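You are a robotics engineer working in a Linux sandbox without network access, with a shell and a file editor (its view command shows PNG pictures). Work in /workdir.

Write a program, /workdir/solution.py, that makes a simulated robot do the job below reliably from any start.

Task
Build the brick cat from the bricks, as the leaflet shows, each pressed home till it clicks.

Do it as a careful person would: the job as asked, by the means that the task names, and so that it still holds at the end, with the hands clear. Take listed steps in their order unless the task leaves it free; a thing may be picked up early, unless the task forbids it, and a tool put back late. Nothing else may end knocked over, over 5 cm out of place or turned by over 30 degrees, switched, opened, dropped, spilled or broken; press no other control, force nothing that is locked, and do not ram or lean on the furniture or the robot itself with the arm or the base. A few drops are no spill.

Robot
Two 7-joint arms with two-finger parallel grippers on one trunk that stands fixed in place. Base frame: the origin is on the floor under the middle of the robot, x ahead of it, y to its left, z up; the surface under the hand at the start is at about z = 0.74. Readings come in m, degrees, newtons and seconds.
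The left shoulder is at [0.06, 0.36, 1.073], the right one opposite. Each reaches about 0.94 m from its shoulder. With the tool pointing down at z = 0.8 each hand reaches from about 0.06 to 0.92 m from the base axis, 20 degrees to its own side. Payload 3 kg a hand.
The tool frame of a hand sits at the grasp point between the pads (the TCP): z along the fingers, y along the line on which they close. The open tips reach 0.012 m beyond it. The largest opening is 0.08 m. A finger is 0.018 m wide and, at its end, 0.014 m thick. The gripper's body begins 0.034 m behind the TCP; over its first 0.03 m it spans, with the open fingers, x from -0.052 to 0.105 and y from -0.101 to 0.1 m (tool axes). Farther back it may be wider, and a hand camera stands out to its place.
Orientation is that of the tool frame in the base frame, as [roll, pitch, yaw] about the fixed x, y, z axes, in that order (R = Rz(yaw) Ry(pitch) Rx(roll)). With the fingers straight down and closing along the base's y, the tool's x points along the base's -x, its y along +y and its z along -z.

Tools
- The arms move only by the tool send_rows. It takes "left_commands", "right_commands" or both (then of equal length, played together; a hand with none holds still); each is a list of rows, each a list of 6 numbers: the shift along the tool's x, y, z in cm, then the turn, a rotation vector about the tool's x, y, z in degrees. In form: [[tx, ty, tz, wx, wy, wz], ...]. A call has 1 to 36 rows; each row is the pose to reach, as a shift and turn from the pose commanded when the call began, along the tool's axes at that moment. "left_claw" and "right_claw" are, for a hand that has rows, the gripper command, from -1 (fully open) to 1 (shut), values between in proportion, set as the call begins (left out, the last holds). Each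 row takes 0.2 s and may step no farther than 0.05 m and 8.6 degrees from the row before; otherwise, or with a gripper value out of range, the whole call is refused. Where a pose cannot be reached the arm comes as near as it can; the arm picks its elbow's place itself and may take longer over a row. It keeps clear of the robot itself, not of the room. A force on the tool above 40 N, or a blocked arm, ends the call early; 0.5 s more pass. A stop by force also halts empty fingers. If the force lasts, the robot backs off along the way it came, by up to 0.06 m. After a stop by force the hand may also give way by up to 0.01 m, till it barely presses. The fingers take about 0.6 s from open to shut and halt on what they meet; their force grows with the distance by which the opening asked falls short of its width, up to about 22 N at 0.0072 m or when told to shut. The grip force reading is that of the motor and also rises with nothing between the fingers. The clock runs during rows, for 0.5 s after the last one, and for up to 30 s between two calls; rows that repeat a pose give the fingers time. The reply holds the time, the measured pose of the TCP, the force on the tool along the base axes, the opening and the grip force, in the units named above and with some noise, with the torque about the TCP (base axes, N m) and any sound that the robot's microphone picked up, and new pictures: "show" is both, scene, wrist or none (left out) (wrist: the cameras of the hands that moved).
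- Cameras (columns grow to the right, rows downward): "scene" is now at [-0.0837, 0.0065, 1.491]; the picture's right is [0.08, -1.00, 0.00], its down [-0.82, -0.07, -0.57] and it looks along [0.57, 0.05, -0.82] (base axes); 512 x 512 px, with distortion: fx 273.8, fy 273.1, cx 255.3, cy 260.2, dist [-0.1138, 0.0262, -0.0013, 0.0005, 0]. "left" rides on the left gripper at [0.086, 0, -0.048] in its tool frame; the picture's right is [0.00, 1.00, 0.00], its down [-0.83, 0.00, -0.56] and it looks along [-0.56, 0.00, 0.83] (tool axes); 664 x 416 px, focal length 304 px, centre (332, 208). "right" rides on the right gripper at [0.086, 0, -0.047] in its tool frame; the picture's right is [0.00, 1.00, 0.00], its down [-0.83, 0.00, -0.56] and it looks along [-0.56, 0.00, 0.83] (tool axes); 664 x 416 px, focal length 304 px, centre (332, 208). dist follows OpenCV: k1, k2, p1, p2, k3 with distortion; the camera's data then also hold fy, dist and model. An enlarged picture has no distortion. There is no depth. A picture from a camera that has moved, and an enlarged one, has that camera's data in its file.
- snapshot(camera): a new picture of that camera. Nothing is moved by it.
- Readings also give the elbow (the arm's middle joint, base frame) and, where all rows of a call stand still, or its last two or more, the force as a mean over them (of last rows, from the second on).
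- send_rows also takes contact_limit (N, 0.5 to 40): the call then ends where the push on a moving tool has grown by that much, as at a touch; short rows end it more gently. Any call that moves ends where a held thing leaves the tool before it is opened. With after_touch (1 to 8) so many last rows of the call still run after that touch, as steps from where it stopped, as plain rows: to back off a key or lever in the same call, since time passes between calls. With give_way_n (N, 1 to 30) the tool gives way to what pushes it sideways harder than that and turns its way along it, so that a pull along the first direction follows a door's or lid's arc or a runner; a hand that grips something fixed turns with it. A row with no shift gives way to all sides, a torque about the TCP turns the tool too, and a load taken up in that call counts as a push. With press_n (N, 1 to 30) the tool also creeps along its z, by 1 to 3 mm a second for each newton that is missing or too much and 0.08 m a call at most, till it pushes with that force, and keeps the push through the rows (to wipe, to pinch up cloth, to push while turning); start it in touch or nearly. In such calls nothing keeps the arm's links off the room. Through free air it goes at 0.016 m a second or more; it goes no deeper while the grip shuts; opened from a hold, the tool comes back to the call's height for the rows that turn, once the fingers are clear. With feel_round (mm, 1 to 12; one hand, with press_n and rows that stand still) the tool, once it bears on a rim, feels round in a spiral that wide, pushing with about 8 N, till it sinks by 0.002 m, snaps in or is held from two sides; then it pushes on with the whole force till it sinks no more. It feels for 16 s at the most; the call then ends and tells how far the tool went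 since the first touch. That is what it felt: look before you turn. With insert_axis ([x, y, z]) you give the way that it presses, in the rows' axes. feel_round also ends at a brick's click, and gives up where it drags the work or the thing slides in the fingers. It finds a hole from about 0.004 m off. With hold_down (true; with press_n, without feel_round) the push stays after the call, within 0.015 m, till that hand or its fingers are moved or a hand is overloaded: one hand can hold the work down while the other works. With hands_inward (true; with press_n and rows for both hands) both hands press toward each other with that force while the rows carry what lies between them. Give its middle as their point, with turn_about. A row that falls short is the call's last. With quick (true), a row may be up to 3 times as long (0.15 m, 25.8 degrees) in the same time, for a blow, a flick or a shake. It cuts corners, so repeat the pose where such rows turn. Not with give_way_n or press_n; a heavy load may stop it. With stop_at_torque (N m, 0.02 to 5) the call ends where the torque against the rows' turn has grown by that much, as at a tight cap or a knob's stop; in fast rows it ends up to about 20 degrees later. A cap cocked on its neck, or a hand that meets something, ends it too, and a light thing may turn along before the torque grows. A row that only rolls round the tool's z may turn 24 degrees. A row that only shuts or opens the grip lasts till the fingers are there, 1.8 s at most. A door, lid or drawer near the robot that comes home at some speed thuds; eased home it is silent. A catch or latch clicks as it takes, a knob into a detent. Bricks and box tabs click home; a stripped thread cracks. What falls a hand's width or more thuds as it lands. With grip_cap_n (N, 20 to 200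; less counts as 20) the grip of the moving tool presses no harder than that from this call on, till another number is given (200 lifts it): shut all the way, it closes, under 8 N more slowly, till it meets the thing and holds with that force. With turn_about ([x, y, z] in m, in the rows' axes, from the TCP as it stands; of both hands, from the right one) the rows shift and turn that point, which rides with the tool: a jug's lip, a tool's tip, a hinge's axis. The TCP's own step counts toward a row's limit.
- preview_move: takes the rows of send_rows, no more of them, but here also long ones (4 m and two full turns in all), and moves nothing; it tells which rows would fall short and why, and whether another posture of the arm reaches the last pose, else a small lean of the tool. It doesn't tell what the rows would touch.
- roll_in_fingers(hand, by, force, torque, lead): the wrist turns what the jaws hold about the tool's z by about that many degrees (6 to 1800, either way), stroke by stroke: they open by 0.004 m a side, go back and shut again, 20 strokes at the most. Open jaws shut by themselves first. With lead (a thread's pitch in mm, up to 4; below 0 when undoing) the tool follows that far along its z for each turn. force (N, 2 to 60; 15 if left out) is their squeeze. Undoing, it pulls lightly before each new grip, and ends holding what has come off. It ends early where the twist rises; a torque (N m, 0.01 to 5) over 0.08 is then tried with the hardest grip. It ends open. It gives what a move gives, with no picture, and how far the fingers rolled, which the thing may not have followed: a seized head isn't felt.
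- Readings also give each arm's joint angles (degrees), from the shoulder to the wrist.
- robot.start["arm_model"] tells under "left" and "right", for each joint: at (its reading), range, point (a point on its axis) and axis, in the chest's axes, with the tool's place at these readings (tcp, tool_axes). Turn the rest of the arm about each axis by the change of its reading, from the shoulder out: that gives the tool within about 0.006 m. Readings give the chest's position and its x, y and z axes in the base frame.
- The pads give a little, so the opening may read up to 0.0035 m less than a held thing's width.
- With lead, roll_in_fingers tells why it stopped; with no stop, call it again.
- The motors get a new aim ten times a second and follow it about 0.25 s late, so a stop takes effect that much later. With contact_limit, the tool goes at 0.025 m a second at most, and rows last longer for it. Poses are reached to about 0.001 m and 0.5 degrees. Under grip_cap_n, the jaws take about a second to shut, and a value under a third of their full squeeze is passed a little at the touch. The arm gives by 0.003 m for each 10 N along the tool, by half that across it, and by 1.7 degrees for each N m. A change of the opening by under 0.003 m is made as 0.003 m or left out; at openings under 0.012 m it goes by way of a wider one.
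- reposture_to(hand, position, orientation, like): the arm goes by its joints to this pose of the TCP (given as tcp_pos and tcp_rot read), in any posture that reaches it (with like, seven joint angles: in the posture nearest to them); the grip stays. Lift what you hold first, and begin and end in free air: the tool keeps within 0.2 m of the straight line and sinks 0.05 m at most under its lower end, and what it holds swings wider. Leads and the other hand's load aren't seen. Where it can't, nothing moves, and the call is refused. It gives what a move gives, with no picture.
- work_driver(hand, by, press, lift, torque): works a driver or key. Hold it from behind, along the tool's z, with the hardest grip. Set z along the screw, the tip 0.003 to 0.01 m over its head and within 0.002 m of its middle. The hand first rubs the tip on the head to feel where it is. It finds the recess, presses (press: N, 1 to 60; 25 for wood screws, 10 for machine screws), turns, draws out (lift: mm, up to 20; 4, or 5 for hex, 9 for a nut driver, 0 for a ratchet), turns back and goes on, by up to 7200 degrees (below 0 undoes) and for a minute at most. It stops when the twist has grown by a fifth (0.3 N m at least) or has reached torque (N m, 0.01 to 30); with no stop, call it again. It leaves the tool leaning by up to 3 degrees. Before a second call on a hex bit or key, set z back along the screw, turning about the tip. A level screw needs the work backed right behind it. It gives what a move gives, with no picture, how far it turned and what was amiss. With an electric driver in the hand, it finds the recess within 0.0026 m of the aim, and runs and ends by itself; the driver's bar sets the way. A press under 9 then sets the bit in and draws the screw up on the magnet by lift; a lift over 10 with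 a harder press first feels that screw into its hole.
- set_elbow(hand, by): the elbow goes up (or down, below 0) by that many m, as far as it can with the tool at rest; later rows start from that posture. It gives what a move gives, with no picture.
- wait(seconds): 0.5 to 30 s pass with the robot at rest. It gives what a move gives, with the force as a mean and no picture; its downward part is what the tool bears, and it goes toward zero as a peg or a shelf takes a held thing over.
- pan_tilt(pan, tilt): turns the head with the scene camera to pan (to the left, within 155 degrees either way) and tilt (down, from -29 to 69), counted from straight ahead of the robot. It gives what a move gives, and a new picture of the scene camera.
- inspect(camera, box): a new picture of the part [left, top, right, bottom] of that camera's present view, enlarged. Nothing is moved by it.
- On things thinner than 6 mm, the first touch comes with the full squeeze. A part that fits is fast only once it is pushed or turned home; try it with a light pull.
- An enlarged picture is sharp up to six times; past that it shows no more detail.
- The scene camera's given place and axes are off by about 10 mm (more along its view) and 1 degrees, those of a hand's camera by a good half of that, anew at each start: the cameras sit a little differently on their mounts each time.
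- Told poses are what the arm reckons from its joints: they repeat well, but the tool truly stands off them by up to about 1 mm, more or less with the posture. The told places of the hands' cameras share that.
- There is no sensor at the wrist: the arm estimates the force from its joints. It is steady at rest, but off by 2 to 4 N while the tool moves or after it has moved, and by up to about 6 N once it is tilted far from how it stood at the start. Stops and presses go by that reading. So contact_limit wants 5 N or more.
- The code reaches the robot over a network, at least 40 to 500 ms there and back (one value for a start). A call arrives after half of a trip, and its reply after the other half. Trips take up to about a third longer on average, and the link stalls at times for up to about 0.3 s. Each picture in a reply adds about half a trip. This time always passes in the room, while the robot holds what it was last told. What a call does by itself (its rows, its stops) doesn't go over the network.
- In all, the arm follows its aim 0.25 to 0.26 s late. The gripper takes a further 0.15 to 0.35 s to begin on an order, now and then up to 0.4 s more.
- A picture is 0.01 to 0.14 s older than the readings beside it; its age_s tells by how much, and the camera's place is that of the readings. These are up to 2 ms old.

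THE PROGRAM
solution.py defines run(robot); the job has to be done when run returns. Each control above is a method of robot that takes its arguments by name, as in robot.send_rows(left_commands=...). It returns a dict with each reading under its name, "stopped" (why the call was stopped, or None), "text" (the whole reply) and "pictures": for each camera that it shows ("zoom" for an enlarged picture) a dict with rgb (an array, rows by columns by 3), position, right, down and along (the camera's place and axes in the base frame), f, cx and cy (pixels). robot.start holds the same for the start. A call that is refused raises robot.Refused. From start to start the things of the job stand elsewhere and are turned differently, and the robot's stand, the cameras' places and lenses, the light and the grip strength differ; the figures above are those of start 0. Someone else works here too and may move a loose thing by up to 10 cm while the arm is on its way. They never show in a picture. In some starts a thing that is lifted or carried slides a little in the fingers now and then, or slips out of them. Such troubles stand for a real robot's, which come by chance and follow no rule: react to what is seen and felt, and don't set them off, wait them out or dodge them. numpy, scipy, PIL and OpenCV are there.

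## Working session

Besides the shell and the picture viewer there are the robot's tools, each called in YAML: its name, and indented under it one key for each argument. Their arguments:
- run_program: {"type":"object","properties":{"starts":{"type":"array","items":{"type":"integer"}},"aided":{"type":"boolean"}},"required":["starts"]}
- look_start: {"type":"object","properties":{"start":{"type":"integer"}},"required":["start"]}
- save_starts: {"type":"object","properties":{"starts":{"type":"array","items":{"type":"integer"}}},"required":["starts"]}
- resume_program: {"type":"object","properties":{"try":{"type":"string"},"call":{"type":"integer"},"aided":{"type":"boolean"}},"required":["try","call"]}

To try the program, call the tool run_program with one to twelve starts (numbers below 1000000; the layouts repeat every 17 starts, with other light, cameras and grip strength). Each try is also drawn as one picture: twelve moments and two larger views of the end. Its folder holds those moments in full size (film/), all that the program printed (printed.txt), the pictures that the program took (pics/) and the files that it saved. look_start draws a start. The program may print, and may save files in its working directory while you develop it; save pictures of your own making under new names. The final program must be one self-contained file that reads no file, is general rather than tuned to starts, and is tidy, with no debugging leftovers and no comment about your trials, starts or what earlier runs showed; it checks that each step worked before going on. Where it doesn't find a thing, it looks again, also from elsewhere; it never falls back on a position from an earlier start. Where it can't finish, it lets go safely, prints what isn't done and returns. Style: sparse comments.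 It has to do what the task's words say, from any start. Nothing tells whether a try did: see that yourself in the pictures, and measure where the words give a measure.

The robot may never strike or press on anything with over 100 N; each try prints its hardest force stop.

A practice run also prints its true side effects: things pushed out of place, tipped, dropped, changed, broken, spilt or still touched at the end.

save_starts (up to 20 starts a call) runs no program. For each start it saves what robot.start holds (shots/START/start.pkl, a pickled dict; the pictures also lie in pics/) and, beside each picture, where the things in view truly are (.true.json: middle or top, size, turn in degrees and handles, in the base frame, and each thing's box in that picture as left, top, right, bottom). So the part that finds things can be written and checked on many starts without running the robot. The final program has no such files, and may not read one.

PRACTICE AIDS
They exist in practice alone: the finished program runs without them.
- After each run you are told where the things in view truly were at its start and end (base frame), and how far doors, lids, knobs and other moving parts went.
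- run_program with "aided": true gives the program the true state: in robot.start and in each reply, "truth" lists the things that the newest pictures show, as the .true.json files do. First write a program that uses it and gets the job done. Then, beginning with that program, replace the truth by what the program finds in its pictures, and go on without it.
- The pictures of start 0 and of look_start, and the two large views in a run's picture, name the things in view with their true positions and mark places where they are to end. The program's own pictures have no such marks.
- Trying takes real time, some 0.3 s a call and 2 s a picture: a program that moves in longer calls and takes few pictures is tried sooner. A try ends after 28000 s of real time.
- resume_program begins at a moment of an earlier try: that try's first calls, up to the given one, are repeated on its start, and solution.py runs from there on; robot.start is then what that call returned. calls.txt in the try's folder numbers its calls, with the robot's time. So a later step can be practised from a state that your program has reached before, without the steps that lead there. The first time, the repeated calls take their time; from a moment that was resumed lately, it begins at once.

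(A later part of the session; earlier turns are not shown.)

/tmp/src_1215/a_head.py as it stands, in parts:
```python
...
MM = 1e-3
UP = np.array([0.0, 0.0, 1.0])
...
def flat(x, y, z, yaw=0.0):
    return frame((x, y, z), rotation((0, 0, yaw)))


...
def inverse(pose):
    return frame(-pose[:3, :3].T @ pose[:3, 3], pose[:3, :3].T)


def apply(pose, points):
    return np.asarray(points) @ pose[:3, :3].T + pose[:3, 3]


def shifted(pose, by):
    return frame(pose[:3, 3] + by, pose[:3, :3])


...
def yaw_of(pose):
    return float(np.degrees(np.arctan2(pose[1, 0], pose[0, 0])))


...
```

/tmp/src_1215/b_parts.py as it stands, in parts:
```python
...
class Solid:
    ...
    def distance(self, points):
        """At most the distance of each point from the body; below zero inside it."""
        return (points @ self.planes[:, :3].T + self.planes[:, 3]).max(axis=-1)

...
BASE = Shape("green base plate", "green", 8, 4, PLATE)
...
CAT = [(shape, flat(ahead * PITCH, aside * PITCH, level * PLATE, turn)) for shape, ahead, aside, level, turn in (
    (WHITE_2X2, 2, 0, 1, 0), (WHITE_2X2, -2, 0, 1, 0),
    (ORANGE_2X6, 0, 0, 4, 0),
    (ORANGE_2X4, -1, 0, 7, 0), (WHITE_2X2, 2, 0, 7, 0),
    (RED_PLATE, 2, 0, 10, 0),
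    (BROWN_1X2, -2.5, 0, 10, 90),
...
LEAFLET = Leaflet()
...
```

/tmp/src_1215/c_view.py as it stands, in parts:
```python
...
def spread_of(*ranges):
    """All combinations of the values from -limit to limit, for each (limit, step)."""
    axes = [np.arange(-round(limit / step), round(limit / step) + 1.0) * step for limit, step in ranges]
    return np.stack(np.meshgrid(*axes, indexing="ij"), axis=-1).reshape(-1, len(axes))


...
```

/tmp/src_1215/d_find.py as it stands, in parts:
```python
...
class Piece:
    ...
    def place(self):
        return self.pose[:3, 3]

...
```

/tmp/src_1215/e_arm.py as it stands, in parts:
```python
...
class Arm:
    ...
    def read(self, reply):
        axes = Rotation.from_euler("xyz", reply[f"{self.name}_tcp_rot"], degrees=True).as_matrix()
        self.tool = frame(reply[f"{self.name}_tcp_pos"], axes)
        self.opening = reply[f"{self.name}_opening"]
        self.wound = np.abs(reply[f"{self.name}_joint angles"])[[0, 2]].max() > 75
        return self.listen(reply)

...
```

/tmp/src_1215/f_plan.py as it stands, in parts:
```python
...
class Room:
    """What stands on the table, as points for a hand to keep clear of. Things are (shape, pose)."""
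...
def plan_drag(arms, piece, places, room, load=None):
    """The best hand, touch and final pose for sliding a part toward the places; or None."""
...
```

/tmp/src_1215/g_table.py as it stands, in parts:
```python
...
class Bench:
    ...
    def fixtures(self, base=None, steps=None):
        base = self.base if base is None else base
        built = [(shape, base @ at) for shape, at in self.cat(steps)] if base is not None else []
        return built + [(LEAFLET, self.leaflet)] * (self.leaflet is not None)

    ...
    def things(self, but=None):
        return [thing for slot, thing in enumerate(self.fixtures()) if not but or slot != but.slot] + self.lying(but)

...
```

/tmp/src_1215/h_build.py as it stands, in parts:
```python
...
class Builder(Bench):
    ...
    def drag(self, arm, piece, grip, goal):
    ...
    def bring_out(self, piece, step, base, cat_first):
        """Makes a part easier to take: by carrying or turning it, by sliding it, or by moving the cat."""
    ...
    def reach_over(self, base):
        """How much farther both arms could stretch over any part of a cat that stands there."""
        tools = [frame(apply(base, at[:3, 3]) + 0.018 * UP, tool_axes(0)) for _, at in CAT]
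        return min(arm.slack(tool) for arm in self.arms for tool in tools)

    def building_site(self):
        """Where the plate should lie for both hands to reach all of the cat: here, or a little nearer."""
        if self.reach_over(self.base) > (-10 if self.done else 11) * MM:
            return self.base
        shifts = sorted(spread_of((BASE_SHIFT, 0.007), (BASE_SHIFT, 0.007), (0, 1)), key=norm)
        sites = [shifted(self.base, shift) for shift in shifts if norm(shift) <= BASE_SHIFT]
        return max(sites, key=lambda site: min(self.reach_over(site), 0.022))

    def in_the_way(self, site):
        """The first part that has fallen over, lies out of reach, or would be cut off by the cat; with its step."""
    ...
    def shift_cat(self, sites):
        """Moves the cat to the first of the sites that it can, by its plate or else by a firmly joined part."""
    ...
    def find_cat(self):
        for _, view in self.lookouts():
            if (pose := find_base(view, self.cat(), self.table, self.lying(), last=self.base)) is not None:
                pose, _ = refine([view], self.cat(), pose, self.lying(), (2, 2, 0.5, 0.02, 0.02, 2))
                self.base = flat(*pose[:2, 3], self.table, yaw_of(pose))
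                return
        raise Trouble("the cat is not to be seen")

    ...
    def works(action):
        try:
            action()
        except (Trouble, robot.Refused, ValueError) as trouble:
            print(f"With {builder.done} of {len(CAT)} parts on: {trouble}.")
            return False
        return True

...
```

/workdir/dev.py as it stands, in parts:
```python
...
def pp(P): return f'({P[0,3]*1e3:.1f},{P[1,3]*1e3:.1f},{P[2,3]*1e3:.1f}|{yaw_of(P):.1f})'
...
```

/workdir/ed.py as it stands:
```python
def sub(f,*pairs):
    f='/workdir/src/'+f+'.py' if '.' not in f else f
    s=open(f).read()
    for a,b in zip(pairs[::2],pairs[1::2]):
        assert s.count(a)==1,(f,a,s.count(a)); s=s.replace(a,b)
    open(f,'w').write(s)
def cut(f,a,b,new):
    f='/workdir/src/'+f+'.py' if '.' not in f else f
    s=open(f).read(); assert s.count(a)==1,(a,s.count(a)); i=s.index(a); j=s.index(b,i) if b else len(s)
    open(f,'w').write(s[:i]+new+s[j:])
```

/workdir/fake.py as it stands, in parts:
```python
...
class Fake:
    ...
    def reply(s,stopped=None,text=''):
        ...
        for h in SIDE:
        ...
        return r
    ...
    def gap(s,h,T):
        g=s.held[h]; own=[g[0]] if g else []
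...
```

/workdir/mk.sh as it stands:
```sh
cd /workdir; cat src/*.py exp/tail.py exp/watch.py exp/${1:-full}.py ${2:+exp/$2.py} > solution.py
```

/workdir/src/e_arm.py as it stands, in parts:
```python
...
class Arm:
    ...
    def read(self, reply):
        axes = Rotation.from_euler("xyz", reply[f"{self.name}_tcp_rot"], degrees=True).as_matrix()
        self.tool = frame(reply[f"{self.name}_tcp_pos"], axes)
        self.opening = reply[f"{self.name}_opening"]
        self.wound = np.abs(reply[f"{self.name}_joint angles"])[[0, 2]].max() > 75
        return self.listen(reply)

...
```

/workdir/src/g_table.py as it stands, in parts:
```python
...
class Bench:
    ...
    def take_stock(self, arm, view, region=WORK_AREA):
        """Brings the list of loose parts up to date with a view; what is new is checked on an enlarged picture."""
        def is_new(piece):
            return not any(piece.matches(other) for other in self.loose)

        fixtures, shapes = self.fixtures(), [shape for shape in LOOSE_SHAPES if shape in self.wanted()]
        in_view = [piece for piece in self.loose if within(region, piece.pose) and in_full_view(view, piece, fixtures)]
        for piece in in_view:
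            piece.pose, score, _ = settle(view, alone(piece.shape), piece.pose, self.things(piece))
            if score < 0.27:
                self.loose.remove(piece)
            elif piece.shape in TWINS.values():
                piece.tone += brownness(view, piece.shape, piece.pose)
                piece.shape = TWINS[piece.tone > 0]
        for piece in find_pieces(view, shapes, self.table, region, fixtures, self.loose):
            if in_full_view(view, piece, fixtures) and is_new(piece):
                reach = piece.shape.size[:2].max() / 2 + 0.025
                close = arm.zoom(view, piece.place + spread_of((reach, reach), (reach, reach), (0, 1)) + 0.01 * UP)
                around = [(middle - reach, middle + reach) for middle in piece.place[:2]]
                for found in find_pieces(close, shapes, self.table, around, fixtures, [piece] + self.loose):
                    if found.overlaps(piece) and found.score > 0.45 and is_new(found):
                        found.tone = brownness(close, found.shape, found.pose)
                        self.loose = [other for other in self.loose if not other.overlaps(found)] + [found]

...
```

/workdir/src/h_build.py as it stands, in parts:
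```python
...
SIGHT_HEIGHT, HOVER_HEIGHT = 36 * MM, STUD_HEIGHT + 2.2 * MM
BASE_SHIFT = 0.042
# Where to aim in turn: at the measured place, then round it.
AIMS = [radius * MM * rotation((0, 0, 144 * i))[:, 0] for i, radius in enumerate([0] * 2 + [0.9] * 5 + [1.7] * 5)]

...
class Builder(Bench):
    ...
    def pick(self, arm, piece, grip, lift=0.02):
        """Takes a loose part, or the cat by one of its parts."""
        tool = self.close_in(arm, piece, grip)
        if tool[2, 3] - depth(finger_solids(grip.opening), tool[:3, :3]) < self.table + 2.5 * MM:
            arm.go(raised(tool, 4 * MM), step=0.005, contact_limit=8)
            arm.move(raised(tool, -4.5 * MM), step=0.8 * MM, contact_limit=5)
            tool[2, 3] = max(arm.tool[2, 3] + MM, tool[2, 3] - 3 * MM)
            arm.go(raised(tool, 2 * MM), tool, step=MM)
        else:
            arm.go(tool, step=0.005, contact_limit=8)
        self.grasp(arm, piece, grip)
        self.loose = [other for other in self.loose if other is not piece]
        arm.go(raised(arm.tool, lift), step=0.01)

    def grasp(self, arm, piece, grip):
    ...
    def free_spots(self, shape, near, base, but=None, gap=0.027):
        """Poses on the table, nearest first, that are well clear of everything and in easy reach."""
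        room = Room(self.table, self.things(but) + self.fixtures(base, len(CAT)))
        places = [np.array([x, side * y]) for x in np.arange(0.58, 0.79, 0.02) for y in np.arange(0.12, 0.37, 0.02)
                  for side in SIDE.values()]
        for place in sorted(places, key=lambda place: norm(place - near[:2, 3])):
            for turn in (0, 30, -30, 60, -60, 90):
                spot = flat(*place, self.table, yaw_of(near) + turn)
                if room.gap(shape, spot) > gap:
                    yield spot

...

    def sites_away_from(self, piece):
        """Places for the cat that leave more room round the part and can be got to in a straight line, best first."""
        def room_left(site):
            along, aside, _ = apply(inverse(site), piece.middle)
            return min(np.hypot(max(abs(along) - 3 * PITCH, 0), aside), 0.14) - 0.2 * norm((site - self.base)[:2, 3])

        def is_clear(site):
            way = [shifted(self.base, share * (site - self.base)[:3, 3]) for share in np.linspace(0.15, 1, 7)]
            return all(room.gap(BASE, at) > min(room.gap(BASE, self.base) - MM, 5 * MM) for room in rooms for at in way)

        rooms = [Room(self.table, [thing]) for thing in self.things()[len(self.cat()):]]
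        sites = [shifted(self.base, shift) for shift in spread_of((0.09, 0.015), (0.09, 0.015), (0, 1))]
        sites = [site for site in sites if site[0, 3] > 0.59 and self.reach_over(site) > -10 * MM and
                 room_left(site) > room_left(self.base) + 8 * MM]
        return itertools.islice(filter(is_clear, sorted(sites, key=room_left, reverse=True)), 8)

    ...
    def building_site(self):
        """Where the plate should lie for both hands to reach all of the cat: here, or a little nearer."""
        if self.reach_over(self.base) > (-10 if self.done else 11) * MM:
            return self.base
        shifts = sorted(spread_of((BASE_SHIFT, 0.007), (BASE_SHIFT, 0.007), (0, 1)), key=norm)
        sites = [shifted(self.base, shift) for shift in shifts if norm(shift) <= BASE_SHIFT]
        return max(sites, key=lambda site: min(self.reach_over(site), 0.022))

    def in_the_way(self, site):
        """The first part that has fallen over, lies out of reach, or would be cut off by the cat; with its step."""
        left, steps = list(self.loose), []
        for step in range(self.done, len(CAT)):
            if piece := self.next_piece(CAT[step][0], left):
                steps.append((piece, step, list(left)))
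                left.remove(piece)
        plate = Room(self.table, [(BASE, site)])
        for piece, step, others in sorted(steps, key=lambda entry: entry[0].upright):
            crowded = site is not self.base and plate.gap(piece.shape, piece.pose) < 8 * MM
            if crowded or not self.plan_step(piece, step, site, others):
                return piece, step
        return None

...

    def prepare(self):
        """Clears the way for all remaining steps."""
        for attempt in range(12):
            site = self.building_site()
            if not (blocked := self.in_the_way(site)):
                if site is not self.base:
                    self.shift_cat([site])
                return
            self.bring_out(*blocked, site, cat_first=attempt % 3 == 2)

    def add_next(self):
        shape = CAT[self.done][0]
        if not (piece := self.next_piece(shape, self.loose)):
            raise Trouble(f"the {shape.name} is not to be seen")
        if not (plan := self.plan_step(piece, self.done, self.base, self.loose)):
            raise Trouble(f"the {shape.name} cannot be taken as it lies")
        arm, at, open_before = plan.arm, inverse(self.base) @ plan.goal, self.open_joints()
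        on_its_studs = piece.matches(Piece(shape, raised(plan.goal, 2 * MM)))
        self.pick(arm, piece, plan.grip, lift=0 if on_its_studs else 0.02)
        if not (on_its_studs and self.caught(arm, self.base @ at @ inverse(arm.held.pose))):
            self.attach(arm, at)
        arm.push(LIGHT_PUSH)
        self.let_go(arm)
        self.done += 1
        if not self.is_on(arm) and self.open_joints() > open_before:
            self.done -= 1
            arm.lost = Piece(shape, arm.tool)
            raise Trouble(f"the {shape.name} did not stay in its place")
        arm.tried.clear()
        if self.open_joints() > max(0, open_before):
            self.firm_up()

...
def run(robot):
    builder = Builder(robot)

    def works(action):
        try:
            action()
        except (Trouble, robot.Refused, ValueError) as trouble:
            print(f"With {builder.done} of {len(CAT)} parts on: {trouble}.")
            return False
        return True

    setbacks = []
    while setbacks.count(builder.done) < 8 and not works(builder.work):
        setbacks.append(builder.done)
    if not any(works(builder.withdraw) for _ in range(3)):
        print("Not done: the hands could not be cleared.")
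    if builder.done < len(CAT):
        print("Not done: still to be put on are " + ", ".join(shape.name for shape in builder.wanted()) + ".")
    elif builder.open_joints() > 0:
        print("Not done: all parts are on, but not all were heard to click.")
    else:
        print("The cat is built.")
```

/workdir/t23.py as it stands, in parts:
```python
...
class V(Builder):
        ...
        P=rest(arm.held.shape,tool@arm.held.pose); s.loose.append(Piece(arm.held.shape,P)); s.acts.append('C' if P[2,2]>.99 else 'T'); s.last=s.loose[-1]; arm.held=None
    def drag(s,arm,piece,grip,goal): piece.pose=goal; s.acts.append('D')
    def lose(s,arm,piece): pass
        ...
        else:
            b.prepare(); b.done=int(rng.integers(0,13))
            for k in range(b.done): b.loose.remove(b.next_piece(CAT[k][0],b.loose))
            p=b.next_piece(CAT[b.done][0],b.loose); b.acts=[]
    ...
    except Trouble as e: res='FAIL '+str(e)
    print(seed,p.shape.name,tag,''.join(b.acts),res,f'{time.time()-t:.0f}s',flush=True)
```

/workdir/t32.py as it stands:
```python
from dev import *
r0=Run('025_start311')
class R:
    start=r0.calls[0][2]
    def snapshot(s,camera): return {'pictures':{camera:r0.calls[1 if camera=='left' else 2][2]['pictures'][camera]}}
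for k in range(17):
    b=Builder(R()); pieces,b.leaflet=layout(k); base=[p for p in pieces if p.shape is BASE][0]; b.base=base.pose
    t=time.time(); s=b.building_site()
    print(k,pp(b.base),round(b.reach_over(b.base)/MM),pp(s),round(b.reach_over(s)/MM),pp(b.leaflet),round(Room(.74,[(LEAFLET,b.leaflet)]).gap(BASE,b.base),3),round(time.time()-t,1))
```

View /workdir/runs/034_start510/film.png

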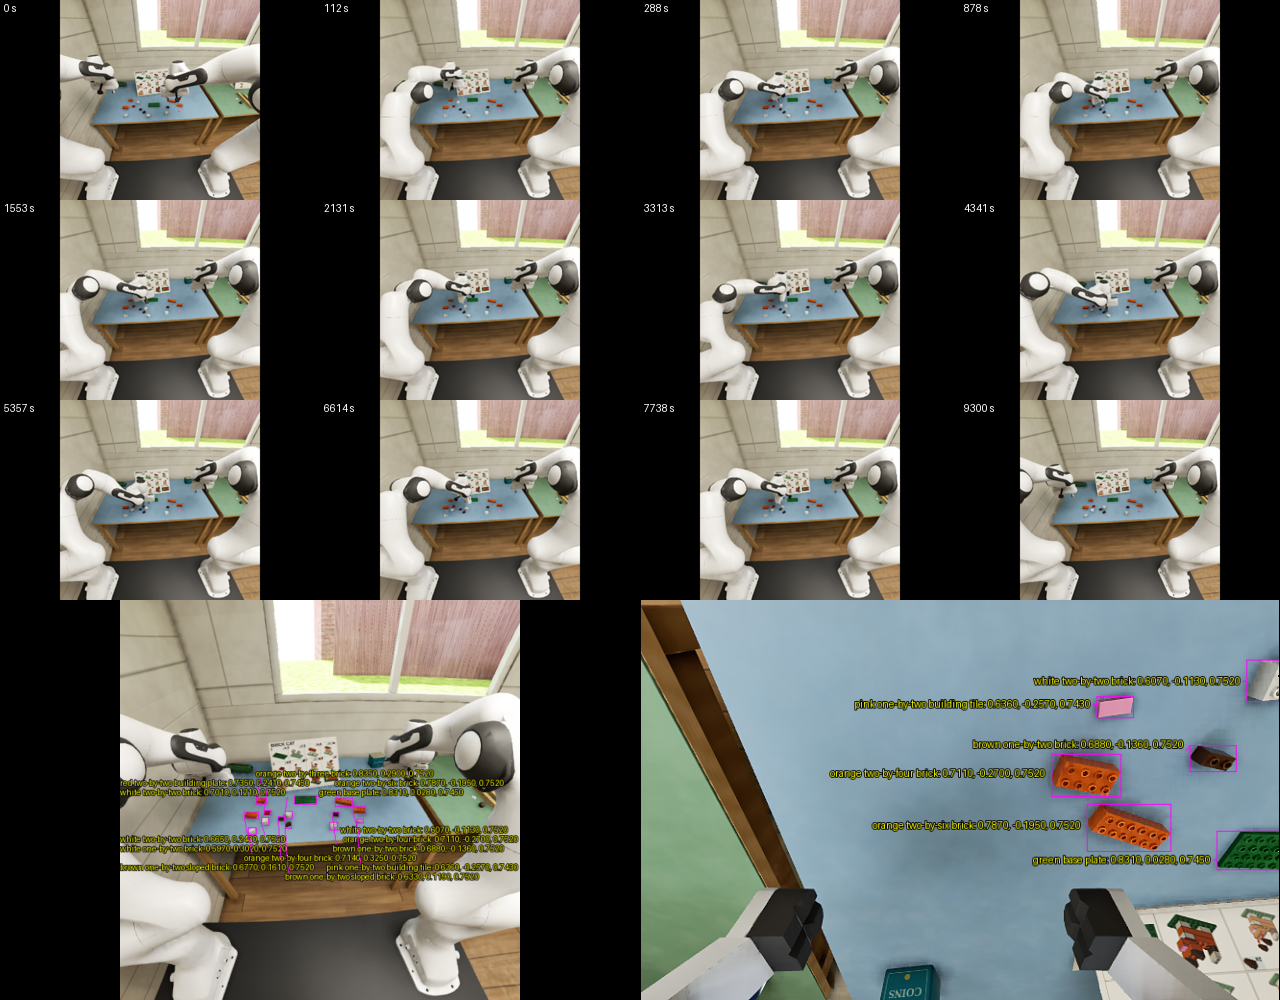

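```bash
cd /workdir && cat > /tmp/e1.py <<'EOF'
from ed import *
sub('e_arm', '''        self.opening = reply[f"{self.name}_opening"]
''', '''        self.opening, self.time = reply[f"{self.name}_opening"], reply["time_s"]
''')
sub('h_build',
'BASE_SHIFT = 0.042\n', 'BASE_SHIFT = 0.042\nPATIENCE = 45 * 60\n',
'''        self.loose.remove(piece)
        arm.lost = piece
''','''        self.loose = [other for other in self.loose if other is not piece]
        arm.lost = piece
''',
'''        room = Room(self.table, self.things(but) + self.fixtures(base, len(CAT)))
''','''        room = Room(self.table, self.things(but) + self.fixtures(base, len(CAT)) + self.way_to(base)[1::2])
''',
'''            way = [shifted(self.base, share * (site - self.base)[:3, 3]) for share in np.linspace(0.15, 1, 7)]
            return all(room.gap(BASE, at) > min(room.gap(BASE, self.base) - MM, 5 * MM) for room in rooms for at in way)
''','''            return all(room.gap(*plate) > min(room.gap(BASE, self.base) - MM, 5 * MM)
                       for room, plate in itertools.product(rooms, self.way_to(site)))
''',
'''    def sites_away_from(self, piece):
''','''    def way_to(self, site):
        """The plate at points of its straight way to the site."""
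        return [(BASE, shifted(self.base, share * (site - self.base)[:3, 3])) for share in np.linspace(0.15, 1, 7)]

    def sites_away_from(self, piece):
''',
'''all of the cat: here, or a little nearer."""''','''all of the cat: here, or as much nearer as it takes."""''',
'''        return max(sites, key=lambda site: min(self.reach_over(site), 0.022))
''','''        site = max(sites, key=lambda site: min(self.reach_over(site), 0.022))
        for _ in range(30):
            if self.reach_over(site) < 16 * MM:
                site = max((shifted(site, shift) for shift in spread_of(*[(0.005, 0.005)] * 2, (0, 1))),
                           key=self.reach_over)
        return site
''',
'''        plate = Room(self.table, [(BASE, site)])
''','''        way = Room(self.table, self.way_to(site))
''',
'''site is not self.base and plate.gap(''','''site is not self.base and way.gap(''',
)
cut('h_build','    def prepare(self):','    def add_next','''    def slide_plate(self, site):
        """Slides a plate that no hand can take toward the site. Returns whether it did."""
        plate = Piece(BASE, self.base, slot=0)
        if slide := plan_drag(self.arms, plate, [site[:2, 3]], self.room(plate)):
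            self.drag(slide.arm, plate, slide.grip, slide.goal)
            self.base = slide.goal
            self.find_cat()
        return bool(slide)

    def overdue(self):
        return max(arm.time for arm in self.arms) > PATIENCE

    def prepare(self):
        """Clears the way for all remaining steps."""
        for attempt in itertools.takewhile(lambda _: not self.overdue(), range(15)):
            site = self.building_site()
            if blocked := self.in_the_way(site):
                self.bring_out(*blocked, site, cat_first=attempt % 3 == 2)
            elif site is self.base or self.shift_cat([site]) or not self.slide_plate(site):
                return

''')
sub('h_build','''    while setbacks.count(builder.done) < 8 and not works(builder.work):
''','''    while setbacks.count(builder.done) < 8 and not builder.overdue() and not works(builder.work):
''')
EOF
PYTHONPATH=. python /tmp/e1.py && python t32.py && grep -n "def spread_of" -A6 src/*.py && cat exp/tail.py exp/watch.py exp/full.py exp/slip.py; grep -n "time_s" fake.py; nproc
```

```text
0 (742.0,12.0,740.0|-93.0) -1 (714.0,12.0,740.0|-93.0) 22 (944.6,5.7,740.0|-81.5) 1.0 0.3
1 (692.0,-29.0,740.0|-107.0) 26 (692.0,-29.0,740.0|-107.0) 26 (871.7,33.1,740.0|-99.0) 1.0 0.0
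2 (689.0,2.0,740.0|-98.0) 42 (689.0,2.0,740.0|-98.0) 42 (961.5,-0.0,740.0|-90.0) 1.0 0.0
3 (670.0,-34.0,740.0|-108.0) 42 (670.0,-34.0,740.0|-108.0) 42 (884.4,-102.3,740.0|-76.0) 1.0 0.0
4 (715.0,-29.0,740.0|-99.0) 4 (701.0,-15.0,740.0|-99.0) 23 (875.5,-0.0,740.0|-90.0) 1.0 0.3
5 (701.0,-32.0,740.0|-108.0) 17 (701.0,-32.0,740.0|-108.0) 17 (909.5,-0.0,740.0|-90.0) 1.0 0.0
6 (692.0,5.0,740.0|-124.0) 33 (692.0,5.0,740.0|-124.0) 33 (893.5,-0.0,740.0|-90.0) 1.0 0.0
7 (745.0,-17.0,740.0|-109.0) -11 (710.0,-10.0,740.0|-109.0) 22 (899.7,-95.2,740.0|-73.0) 0.041 0.3
8 (755.0,-2.0,740.0|-83.0) -22 (720.0,19.0,740.0|-83.0) 18 (934.7,127.3,740.0|-86.0) 1.0 0.3
9 (703.0,-17.0,740.0|-75.0) 14 (703.0,-17.0,740.0|-75.0) 14 (925.7,40.3,740.0|-86.0) 1.0 0.0
10 (689.0,-39.0,740.0|-97.0) 19 (689.0,-39.0,740.0|-97.0) 19 (901.5,-0.0,740.0|-90.0) 1.0 0.0
11 (686.0,-6.0,740.0|-78.0) 36 (686.0,-6.0,740.0|-78.0) 36 (988.6,-115.9,740.0|-93.0) 1.0 0.0
12 (695.0,-45.0,740.0|-52.0) -6 (674.0,-24.0,740.0|-52.0) 23 (834.5,-0.0,740.0|-90.0) 1.0 0.3
13 (704.0,38.0,740.0|-89.0) 19 (704.0,38.0,740.0|-89.0) 19 (836.9,-80.4,740.0|-85.0) 0.081 0.0
14 (735.0,-32.0,740.0|-88.0) -18 (700.0,-11.0,740.0|-88.0) 23 (924.2,15.8,740.0|-97.0) 1.0 0.3
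15 (711.0,38.0,740.0|-98.0) 9 (697.0,31.0,740.0|-98.0) 24 (913.2,-12.4,740.0|-106.0) 1.0 0.3
16 (732.0,-23.0,740.0|-112.0) -2 (711.0,-9.0,740.0|-112.0) 23 (954.2,15.6,740.0|-106.0) 1.0 0.3
src/c_view.py:154:def spread_of(*ranges):
src/c_view.py-155-    """All combinations of the values from -limit to limit, for each (limit, step)."""
src/c_view.py-156-    axes = [np.arange(-round(limit / step), round(limit / step) + 1.0) * step for limit, step in ranges]
src/c_view.py-157-    return np.stack(np.meshgrid(*axes, indexing="ij"), axis=-1).reshape(-1, len(axes))
src/c_view.py-158-
src/c_view.py-159-
src/c_view.py-160-def slid(pose, moves):


import pickle, time, traceback, os
np.set_printoptions(precision=2, suppress=True, linewidth=200)
class Enough(BaseException): pass
class Proxy:
    limit = 1e9
    def __init__(s, robot, n=0):
        s._r, s.start, s.Refused, s.n, s.log = robot, robot.start, robot.Refused, n, {}
        s.log[n] = ('start', {}, s.strip(robot.start))
    def strip(s, r):
        r = dict(r); r['pictures'] = {k: {a: b for a, b in p.items() if a != 'rgb'} for k, p in (r.get('pictures') or {}).items()}; return r
    def __getattr__(s, name):
        def call(**kw):
            if s.n > s.limit: raise Enough
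            r = getattr(s._r, name)(**kw); s.n += 1; s.log[s.n] = (name, kw, s.strip(r))
            extra = [l for l in r['text'].split('\n') if l.startswith(('heard', 'stopped', 'the ')) or 'reach' in l or 'short' in l]
            if extra: say(s, name, extra)
            return r
        return call
LOG = []
def say(p, *a):
    LOG.append(f'[{p.n}] ' + ' '.join(str(x) for x in a))
def pp(P): return f'({P[0,3]*1e3:.1f},{P[1,3]*1e3:.1f},{P[2,3]*1e3:.1f}|{yaw_of(P):.1f})'
def six(P): return np.r_[P[:3, 3] / MM, turn_of(P)]
def state(b):
    return dict(table=b.table, base=b.base, leaflet=b.leaflet, done=b.done, loose=[(p.shape.name, p.pose, p.score) for p in b.loose],
                mounts=[a.mount for a in b.arms], clicks=[a.clicks for a in b.arms], widths=[a.width for a in b.arms], held=[a.held and (a.held.shape.name, a.held.pose) for a in b.arms])
def restore(b, d):
    S = {s.name: s for s in LOOSE_SHAPES + [BASE]}
    b.table, b.base, b.leaflet, b.done = d['table'], d['base'], d['leaflet'], d['done']
    b.loose = [Piece(S[n], P, sc, tone=0.2 if 'brown' in n else -0.2) for n, P, sc in d['loose']]
    b.calibrated = True
    for a, c, w in zip(b.arms, d.get('clicks', (d['done'], 0)), d.get('widths', (0, 0))): a.clicks, a.width = c, w
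    for a, m, h in zip(b.arms, d['mounts'], d['held']): a.mount = m; a.held = h and Piece(S[h[0]], h[1]); a.taken = h and h[1]
STATES = {}
def watch(p, owner, name, show):
    f = getattr(owner, name) if owner else globals()[name]
    def g(*a, **k):
        t = time.time()
        try: r = f(*a, **k)
        except Trouble as e:
            say(p, name, 'TROUBLE', e); raise
        m = show(r, *a)
        if m is not None: say(p, name, f'{time.time()-t:.0f}s', m)
        return r
    if owner: setattr(owner, name, g)
    else: globals()[name] = g
def harness(robot, job, n=0):
    p = Proxy(robot, n); t = time.time()
    try: job(p)
    except Enough: print('(stopped by the call limit)')
    except BaseException: say(p, traceback.format_exc()); print(traceback.format_exc()[-900:])
    finally:
        say(p, f'real {time.time()-t:.0f}s cpu {time.process_time():.0f}s')
        pickle.dump(dict(calls=p.log, states=STATES), open('log.pkl', 'wb')); open('log.txt', 'w').write('\n'.join(LOG) + '\n')
def watch_all(p):
    watch(p, None, 'find_leaflet', lambda r, *a: f'{pp(r[0] @ flat(0,.0965,0))} {r[1]:.2f}')
    watch(p, None, 'find_base', lambda r, *a: 'None' if r is None else pp(r))
    watch(p, None, 'fit_mount', lambda r, *a: f'{six(r[0])} {pp(r[1])} {r[2]:.2f}')
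    watch(p, None, 'refine', lambda r, v, b, *a: None if a[2][3] == 6 else f'{b[0][0].name} x{len(b)} {r[1]:.2f}')
    watch(p, Bench, 'take_stock', lambda r, b, *a: f'{len(b.loose)} {[s.name for s in b.missing()][:3]}')
    watch(p, Bench, 'survey', lambda r, b: '; '.join(f'{q.shape.name} {pp(q.pose)} {q.score:.2f}' for q in b.loose))
    watch(p, Builder, 'pick', lambda r, b, arm, q, g: f'{arm.name} {q.shape.name} {pp(q.pose)} grip {g.tool[:3,3]/MM} {arm.coordinates(q.pose@g.tool)[3:]} op {arm.opening} held {arm.held.pose[:3,3]/MM}')
    watch(p, Builder, 'watch_held', lambda r, b, arm: f'{arm.held.pose[:3,3]/MM} {turn_of(arm.tool@arm.held.pose@flat(0,0,0,-yaw_of(arm.tool@arm.held.pose)))[:2]} yaw {wrap(yaw_of(arm.held.pose),90):.2f}')
    watch(p, Builder, 'watch_base', lambda r, b, arm, *v: f'{pp(r)} {turn_of(r@flat(0,0,0,-yaw_of(r)))[:2]}')
    watch(p, Builder, 'set_down', lambda r, b, arm, g: pp(g))
    watch(p, Builder, 'shift_cat', lambda r, b, g: f'{r} {pp(b.base)}')
    watch(p, None, 'find_fallen', lambda r, v, s, pl, *a: f'{s.name} near {pl} views {len(v)} ' + (f'{apply(r.pose, s.middle)/MM} up {r.pose[:3,2]} {r.score:.2f}' if r else 'None'))
    watch(p, None, 'plan_turn', lambda r, a, q, *k: r and f'{r.arm.name} cost {r.cost:.1f} w {r.grip.width*1e3:.0f} pick {r.arm.coordinates(q.pose@r.grip.tool)[3:]} ' + ('HANDOVER' if r.goal is None else f'put {r.goal[:3,3]/MM} {r.arm.coordinates(r.goal)[3:]} up {(r.goal@inverse(r.grip.tool))[2,:3]}') or 'None')
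    watch(p, None, 'plan_drag', lambda r, a, q, *k: r and f'{r.arm.name} cost {r.cost:.1f} at {r.arm.coordinates(q.pose@r.grip.tool)} to {pp(r.goal)}' or 'None')
    watch(p, Arm, 'unwind', lambda r, arm: f'{arm.name} {p.log[p.n][0]} {p.log[p.n][2].get(arm.name + "_joint angles")} {pp(arm.tool)}')
    watch(p, Builder, 'hand_over', lambda r, b, g: f'{r.name} op {r.opening} held {six(r.held.pose)} joints {[p.log[p.n][2][h + "_joint angles"] for h in SIDE]}')
    watch(p, Builder, 'drag', lambda r, *a: 'done')
    def keep(r, b, *a): STATES[p.n] = state(b); return f'STATE done {b.done}'
    for n in ('prepare', 'add_next'): watch(p, Builder, n, keep)
    watch(p, Builder, 'get_bearings', keep); watch(p, Builder, 'pick', keep)
    H = {}
    F = lambda arm: p.log[p.n][2].get(arm.name + '_wrist_force')
    def sighted(r, b, arm, at): H['home'] = r; STATES[p.n] = dict(state(b), home=r, at=at, arm=arm.name); return f'home {pp(r)} slack {arm.slack(r)*1e3:.0f} heading {arm.coordinates(r)[5]:.0f}'
    watch(p, Builder, 'sight', sighted)
    off = lambda arm: (arm.tool - H.get('home', arm.tool))[:3, 3] / MM
    watch(p, Arm, 'hover', lambda r, arm, g: f'{off(arm)} {turn_of(inverse(H["home"]) @ arm.tool)} F {F(arm)}')
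    watch(p, Arm, 'push', lambda r, arm, f: f'{f:.0f}N {off(arm)} F {F(arm)} {p.log[p.n][2].get("heard", "")}')
    watch(p, Arm, 'feel', lambda r, arm, f: f'{f/MM:.1f}')
    watch(p, Builder, 'caught', lambda r, *a: f'{r}')
    watch(p, Builder, 'is_on', lambda r, *a: f'{r} {[l for l in LOG if "refine" in l][-1].split()[-1]}')
    watch(p, Arm, 'rock', lambda r, arm, f: f'{off(arm)} {p.log[p.n][2].get("heard", "")}'); watch(p, Builder, 'firm_up', lambda r, b: f'open {b.open_joints()}')
    watch(p, Builder, 'work', lambda r, b: 'finished')
real_run = run
def run(robot):
    def job(p):
        if 'WATCHED' not in globals(): globals()['WATCHED'] = 1; watch_all(p)
        p.limit = 850
        real_run(p)
    harness(robot, job)
RNG = np.random.default_rng()
DROPS = set(RNG.choice(13, 2, replace=False).tolist())
ARMED = []
real_send, real_attach = Arm.send, Builder.attach
def attach(b, arm, at):
    if b.done in DROPS:
        DROPS.discard(b.done); ARMED.append(1)
    return real_attach(b, arm, at)
def send(arm, rows, opening=None, **o):
    if ARMED and arm.held and len(rows) >= 5 and not o and opening is None:
        ARMED.clear()
        k = int(np.clip(RNG.uniform(.35, 1.1) * len(rows), 2, len(rows) - 2))
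        real_send(arm, rows[:k])
        d = np.r_[(np.array(rows[k]) - rows[k - 1])[:3], 0, 0, 0] / 3
        d[:3] = rotation(-np.array(rows[k - 1][3:])) @ d[:3]; d[2] = 0
        real_send(arm, [d * i for i in (1, 2, 3, 4)], min(arm.width + 8 * MM, .08))
        say(arm.robot, 'DROP', arm.held.shape.name, arm.tool[:3, 3])
        return real_send(arm, np.zeros((3, 6)), 0)
    return real_send(arm, rows, opening, **o)
Arm.send, Builder.attach = send, attach
23:        r={'stopped':stopped,'text':text,'heard':text[7:],'time_s':s.t,'chest position':[0,0,1.073],'pictures':{}}
2
```

```bash
cd /workdir && python - <<'EOF'
s=open('t23.py').read()
s=s.replace("""    def drag(s,arm,piece,grip,goal): piece.pose=goal; s.acts.append('D')""","""    def drag(s,arm,piece,grip,goal): piece.pose=goal; s.acts.append('P' if piece.shape is BASE else 'D')
    def find_cat(s): pass""")
s=s.replace("""        else:
            b.prepare(); b.done""","""        elif mode=='plate':
            p=Piece(BASE,b.base,slot=0)
            for _ in range(2999):
                a=rng.uniform(-1.9,1.9); P=flat(*p.place[:2]+rng.uniform(.06,.1)*np.array([np.cos(a),np.sin(a)]),.74,yaw_of(p.pose)+rng.normal(0,8))
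                if b.room(p).gap(BASE,P)>.006 and Room(.74,[(LEAFLET,b.leaflet)]).gap(BASE,P)>.015 and LEAFLET.hull.distance(apply(inverse(b.leaflet),P[:3,3]+.01*UP))>0: break
            if seed==0: P=flat(.831,.028,.74,-91)
            b.base=P; tag=f'{pp(P)} reach {b.reach_over(P)/MM:.0f} leaflet {Room(.74,[(LEAFLET,b.leaflet)]).gap(BASE,P)/MM:.0f}'
        else:
            b.prepare(); b.done""")
s=s.replace("print(seed,p.shape.name,tag,","print(seed,p.shape.name,tag,'->',pp(b.base),")
open('t23.py','w').write(s)
EOF
(OMP_NUM_THREADS=1 timeout 400 python t23.py plate 0 17 > /tmp/a.txt 2>&1 &  OMP_NUM_THREADS=1 timeout 400 python t23.py plate 17 34 > /tmp/b.txt 2>&1; wait); cat /tmp/a.txt /tmp/b.txt
```

```text
0 green base plate (831.0,28.0,740.0|-91.0) reach -85 leaflet 59 -> (721.0,14.0,740.0|-91.0) sPS ok 7s
1 green base plate (671.9,-116.9,740.0|-102.6) reach -11 leaflet 1000 -> (643.9,-95.9,740.0|-102.6) CCCCS ok 45s
2 green base plate (784.6,6.0,740.0|-94.7) reach -41 leaflet 1000 -> (717.6,11.0,740.0|-94.7) CCCS ok 36s
3 green base plate (658.4,36.4,740.0|-109.9) reach 48 leaflet 1000 -> (658.4,36.4,740.0|-109.9) CC ok 23s
4 green base plate (713.1,-113.3,740.0|-99.0) reach -43 leaflet 1000 -> (663.1,-77.3,740.0|-99.0) CCCCCS ok 47s
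5 green base plate (737.9,52.6,740.0|-110.0) reach -27 leaflet 1000 -> (697.9,26.6,740.0|-110.0) CS ok 7s
6 green base plate (765.0,15.7,740.0|-144.4) reach -40 leaflet 40 -> (715.0,-20.3,740.0|-144.4) CS ok 7s
7 green base plate (716.7,-105.4,740.0|-112.9) reach -36 leaflet 1000 -> (671.7,-74.4,740.0|-112.9) CCCS ok 30s
8 green base plate (798.3,82.3,740.0|-84.5) reach -81 leaflet 1000 -> (718.3,16.3,740.0|-84.5) CCCCS ok 36s
9 green base plate (714.7,53.5,740.0|-88.3) reach 2 leaflet 1000 -> (693.7,46.5,740.0|-88.3) CCCS ok 20s
10 green base plate (670.7,-104.2,740.0|-101.3) reach -3 leaflet 1000 -> (649.7,-90.2,740.0|-101.3) CCCCS ok 35s
11 green base plate (698.7,-85.0,740.0|-68.2) reach -26 leaflet 1000 -> (658.7,-59.0,740.0|-68.2) CCCCS ok 34s
12 green base plate (746.5,-6.0,740.0|-52.9) reach -29 leaflet 15 -> (706.5,20.0,740.0|-52.9) CCCCCS ok 49s
17 green base plate (759.0,76.2,740.0|-97.3) reach -51 leaflet 1000 -> (704.0,35.2,740.0|-97.3) S STUCK 4s
18 green base plate (671.4,-116.1,740.0|-111.2) reach -7 leaflet 1000 -> (650.4,-95.1,740.0|-111.2) CCCCS ok 49s
19 green base plate (752.6,12.6,740.0|-95.4) reach -12 leaflet 1000 -> (710.6,12.6,740.0|-95.4) CCCS ok 37s
20 green base plate (706.2,51.1,740.0|-107.9) reach 2 leaflet 1000 -> (685.2,44.1,740.0|-107.9) CCS ok 24s
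21 green base plate (715.8,-114.2,740.0|-105.4) reach -43 leaflet 1000 -> (665.8,-78.2,740.0|-105.4) CCCCCS ok 48s
22 green base plate (766.5,11.1,740.0|-120.8) reach -34 leaflet 1000 -> (716.5,-9.9,740.0|-120.8) S ok 4s
23 green base plate (768.1,-3.5,740.0|-128.3) reach -31 leaflet 41 -> (718.1,-17.5,740.0|-128.3) CS ok 7s
24 green base plate (754.4,45.8,740.0|-119.2) reach -40 leaflet 19 -> (704.4,9.8,740.0|-119.2) CS ok 16s
25 green base plate (771.7,-59.6,740.0|-87.3) reach -64 leaflet 1000 -> (706.7,-8.6,740.0|-87.3) CCCS ok 23s
26 green base plate (772.3,-19.2,740.0|-65.8) reach -52 leaflet 1000 -> (712.3,26.8,740.0|-65.8) CCCS ok 24s
27 green base plate (669.5,-104.1,740.0|-100.5) reach -2 leaflet 1000 -> (648.5,-90.1,740.0|-100.5) CCCCS ok 34s
28 green base plate (673.3,-66.7,740.0|-70.6) reach 7 leaflet 1000 -> (659.3,-52.7,740.0|-70.6) CCCS ok 25s
29 green base plate (670.4,46.2,740.0|-51.5) reach 40 leaflet 1000 -> (670.4,46.2,740.0|-51.5) CCCC ok 35s
30 green base plate (754.9,-1.4,740.0|-88.0) reach -20 leaflet 33 -> (707.9,15.7,740.0|-88.0) CCCsP ok 33s
```

```bash
cd /workdir && cat > /tmp/e2.py <<'EOF'
from ed import *
sub('h_build','''            elif site is self.base or self.shift_cat([site]) or not self.slide_plate(site):
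''','''            elif site is self.base or not (self.shift_cat([site]) or self.slide_plate(site)):
''')
EOF
PYTHONPATH=. python /tmp/e2.py; sh mk.sh; (OMP_NUM_THREADS=1 timeout 240 python t23.py plate 13 18 > /tmp/a.txt 2>&1 & OMP_NUM_THREADS=1 timeout 280 python fake.py 7 seed=3 > /tmp/b.txt 2>&1; wait); cat /tmp/a.txt; tail -12 /tmp/b.txt; awk 'length>120{print FILENAME": "FNR}' src/*.py; diff -r /tmp/src_1215 src
```

```text
13 green base plate (758.6,63.2,740.0|-93.1) reach -42 leaflet 20 -> (706.3,24.0,740.0|-93.1) CCCsPS ok 35s
14 green base plate (757.9,38.8,740.0|-100.6) reach -32 leaflet 1000 -> (712.9,7.8,740.0|-100.6) CCCS ok 26s
15 green base plate (697.9,-43.8,740.0|-102.2) reach 11 leaflet 1000 -> (697.9,-43.8,740.0|-102.2) CCCC ok 33s
16 green base plate (745.8,70.1,740.0|-107.6) reach -42 leaflet 1000 -> (695.8,34.1,740.0|-107.6) CCCS ok 32s
17 green base plate (759.0,76.2,740.0|-97.3) reach -51 leaflet 1000 -> (704.0,35.2,740.0|-97.3) SC ok 10s
The cat is built.
== 7: built 13 calls 335 pics 98 sim 457s real 97s base moved 38 []
diff -r /tmp/src_1215/e_arm.py src/e_arm.py
30c30
<         self.opening = reply[f"{self.name}_opening"]
---
>         self.opening, self.time = reply[f"{self.name}_opening"], reply["time_s"]
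diff -r /tmp/src_1215/h_build.py src/h_build.py
6a7
> PATIENCE = 45 * 60
48c49
<         self.loose.remove(piece)
---
>         self.loose = [other for other in self.loose if other is not piece]
268c269
<         room = Room(self.table, self.things(but) + self.fixtures(base, len(CAT)))
---
>         room = Room(self.table, self.things(but) + self.fixtures(base, len(CAT)) + self.way_to(base)[1::2])
343a345,348
>     def way_to(self, site):
>         """The plate at points of its straight way to the site."""
>         return [(BASE, shifted(self.base, share * (site - self.base)[:3, 3])) for share in np.linspace(0.15, 1, 7)]
> 
351,352c356,357
<             way = [shifted(self.base, share * (site - self.base)[:3, 3]) for share in np.linspace(0.15, 1, 7)]
<             return all(room.gap(BASE, at) > min(room.gap(BASE, self.base) - MM, 5 * MM) for room in rooms for at in way)
---
>             return all(room.gap(*plate) > min(room.gap(BASE, self.base) - MM, 5 * MM)
>                        for room, plate in itertools.product(rooms, self.way_to(site)))
366c371
<         """Where the plate should lie for both hands to reach all of the cat: here, or a little nearer."""
---
>         """Where the plate should lie for both hands to reach all of the cat: here, or as much nearer as it takes."""
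371c376,381
<         return max(sites, key=lambda site: min(self.reach_over(site), 0.022))
---
>         site = max(sites, key=lambda site: min(self.reach_over(site), 0.022))
>         for _ in range(30):
>             if self.reach_over(site) < 16 * MM:
>                 site = max((shifted(site, shift) for shift in spread_of(*[(0.005, 0.005)] * 2, (0, 1))),
>                            key=self.reach_over)
>         return site
380c390
<         plate = Room(self.table, [(BASE, site)])
---
>         way = Room(self.table, self.way_to(site))
382c392
<             crowded = site is not self.base and plate.gap(piece.shape, piece.pose) < 8 * MM
---
>             crowded = site is not self.base and way.gap(piece.shape, piece.pose) < 8 * MM
403a414,425
>     def slide_plate(self, site):
>         """Slides a plate that no hand can take toward the site. Returns whether it did."""
>         plate = Piece(BASE, self.base, slot=0)
>         if slide := plan_drag(self.arms, plate, [site[:2, 3]], self.room(plate)):
>             self.drag(slide.arm, plate, slide.grip, slide.goal)
>             self.base = slide.goal
>             self.find_cat()
>         return bool(slide)
> 
>     def overdue(self):
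>         return max(arm.time for arm in self.arms) > PATIENCE
> 
406c428
<         for attempt in range(12):
---
>         for attempt in itertools.takewhile(lambda _: not self.overdue(), range(15)):
408,410c430,432
<             if not (blocked := self.in_the_way(site)):
<                 if site is not self.base:
<                     self.shift_cat([site])
---
>             if blocked := self.in_the_way(site):
>                 self.bring_out(*blocked, site, cat_first=attempt % 3 == 2)
>             elif site is self.base or not (self.shift_cat([site]) or self.slide_plate(site)):
412d433
<             self.bring_out(*blocked, site, cat_first=attempt % 3 == 2)
498c519
<     while setbacks.count(builder.done) < 8 and not works(builder.work):
---
>     while setbacks.count(builder.done) < 8 and not builder.overdue() and not works(builder.work):
```

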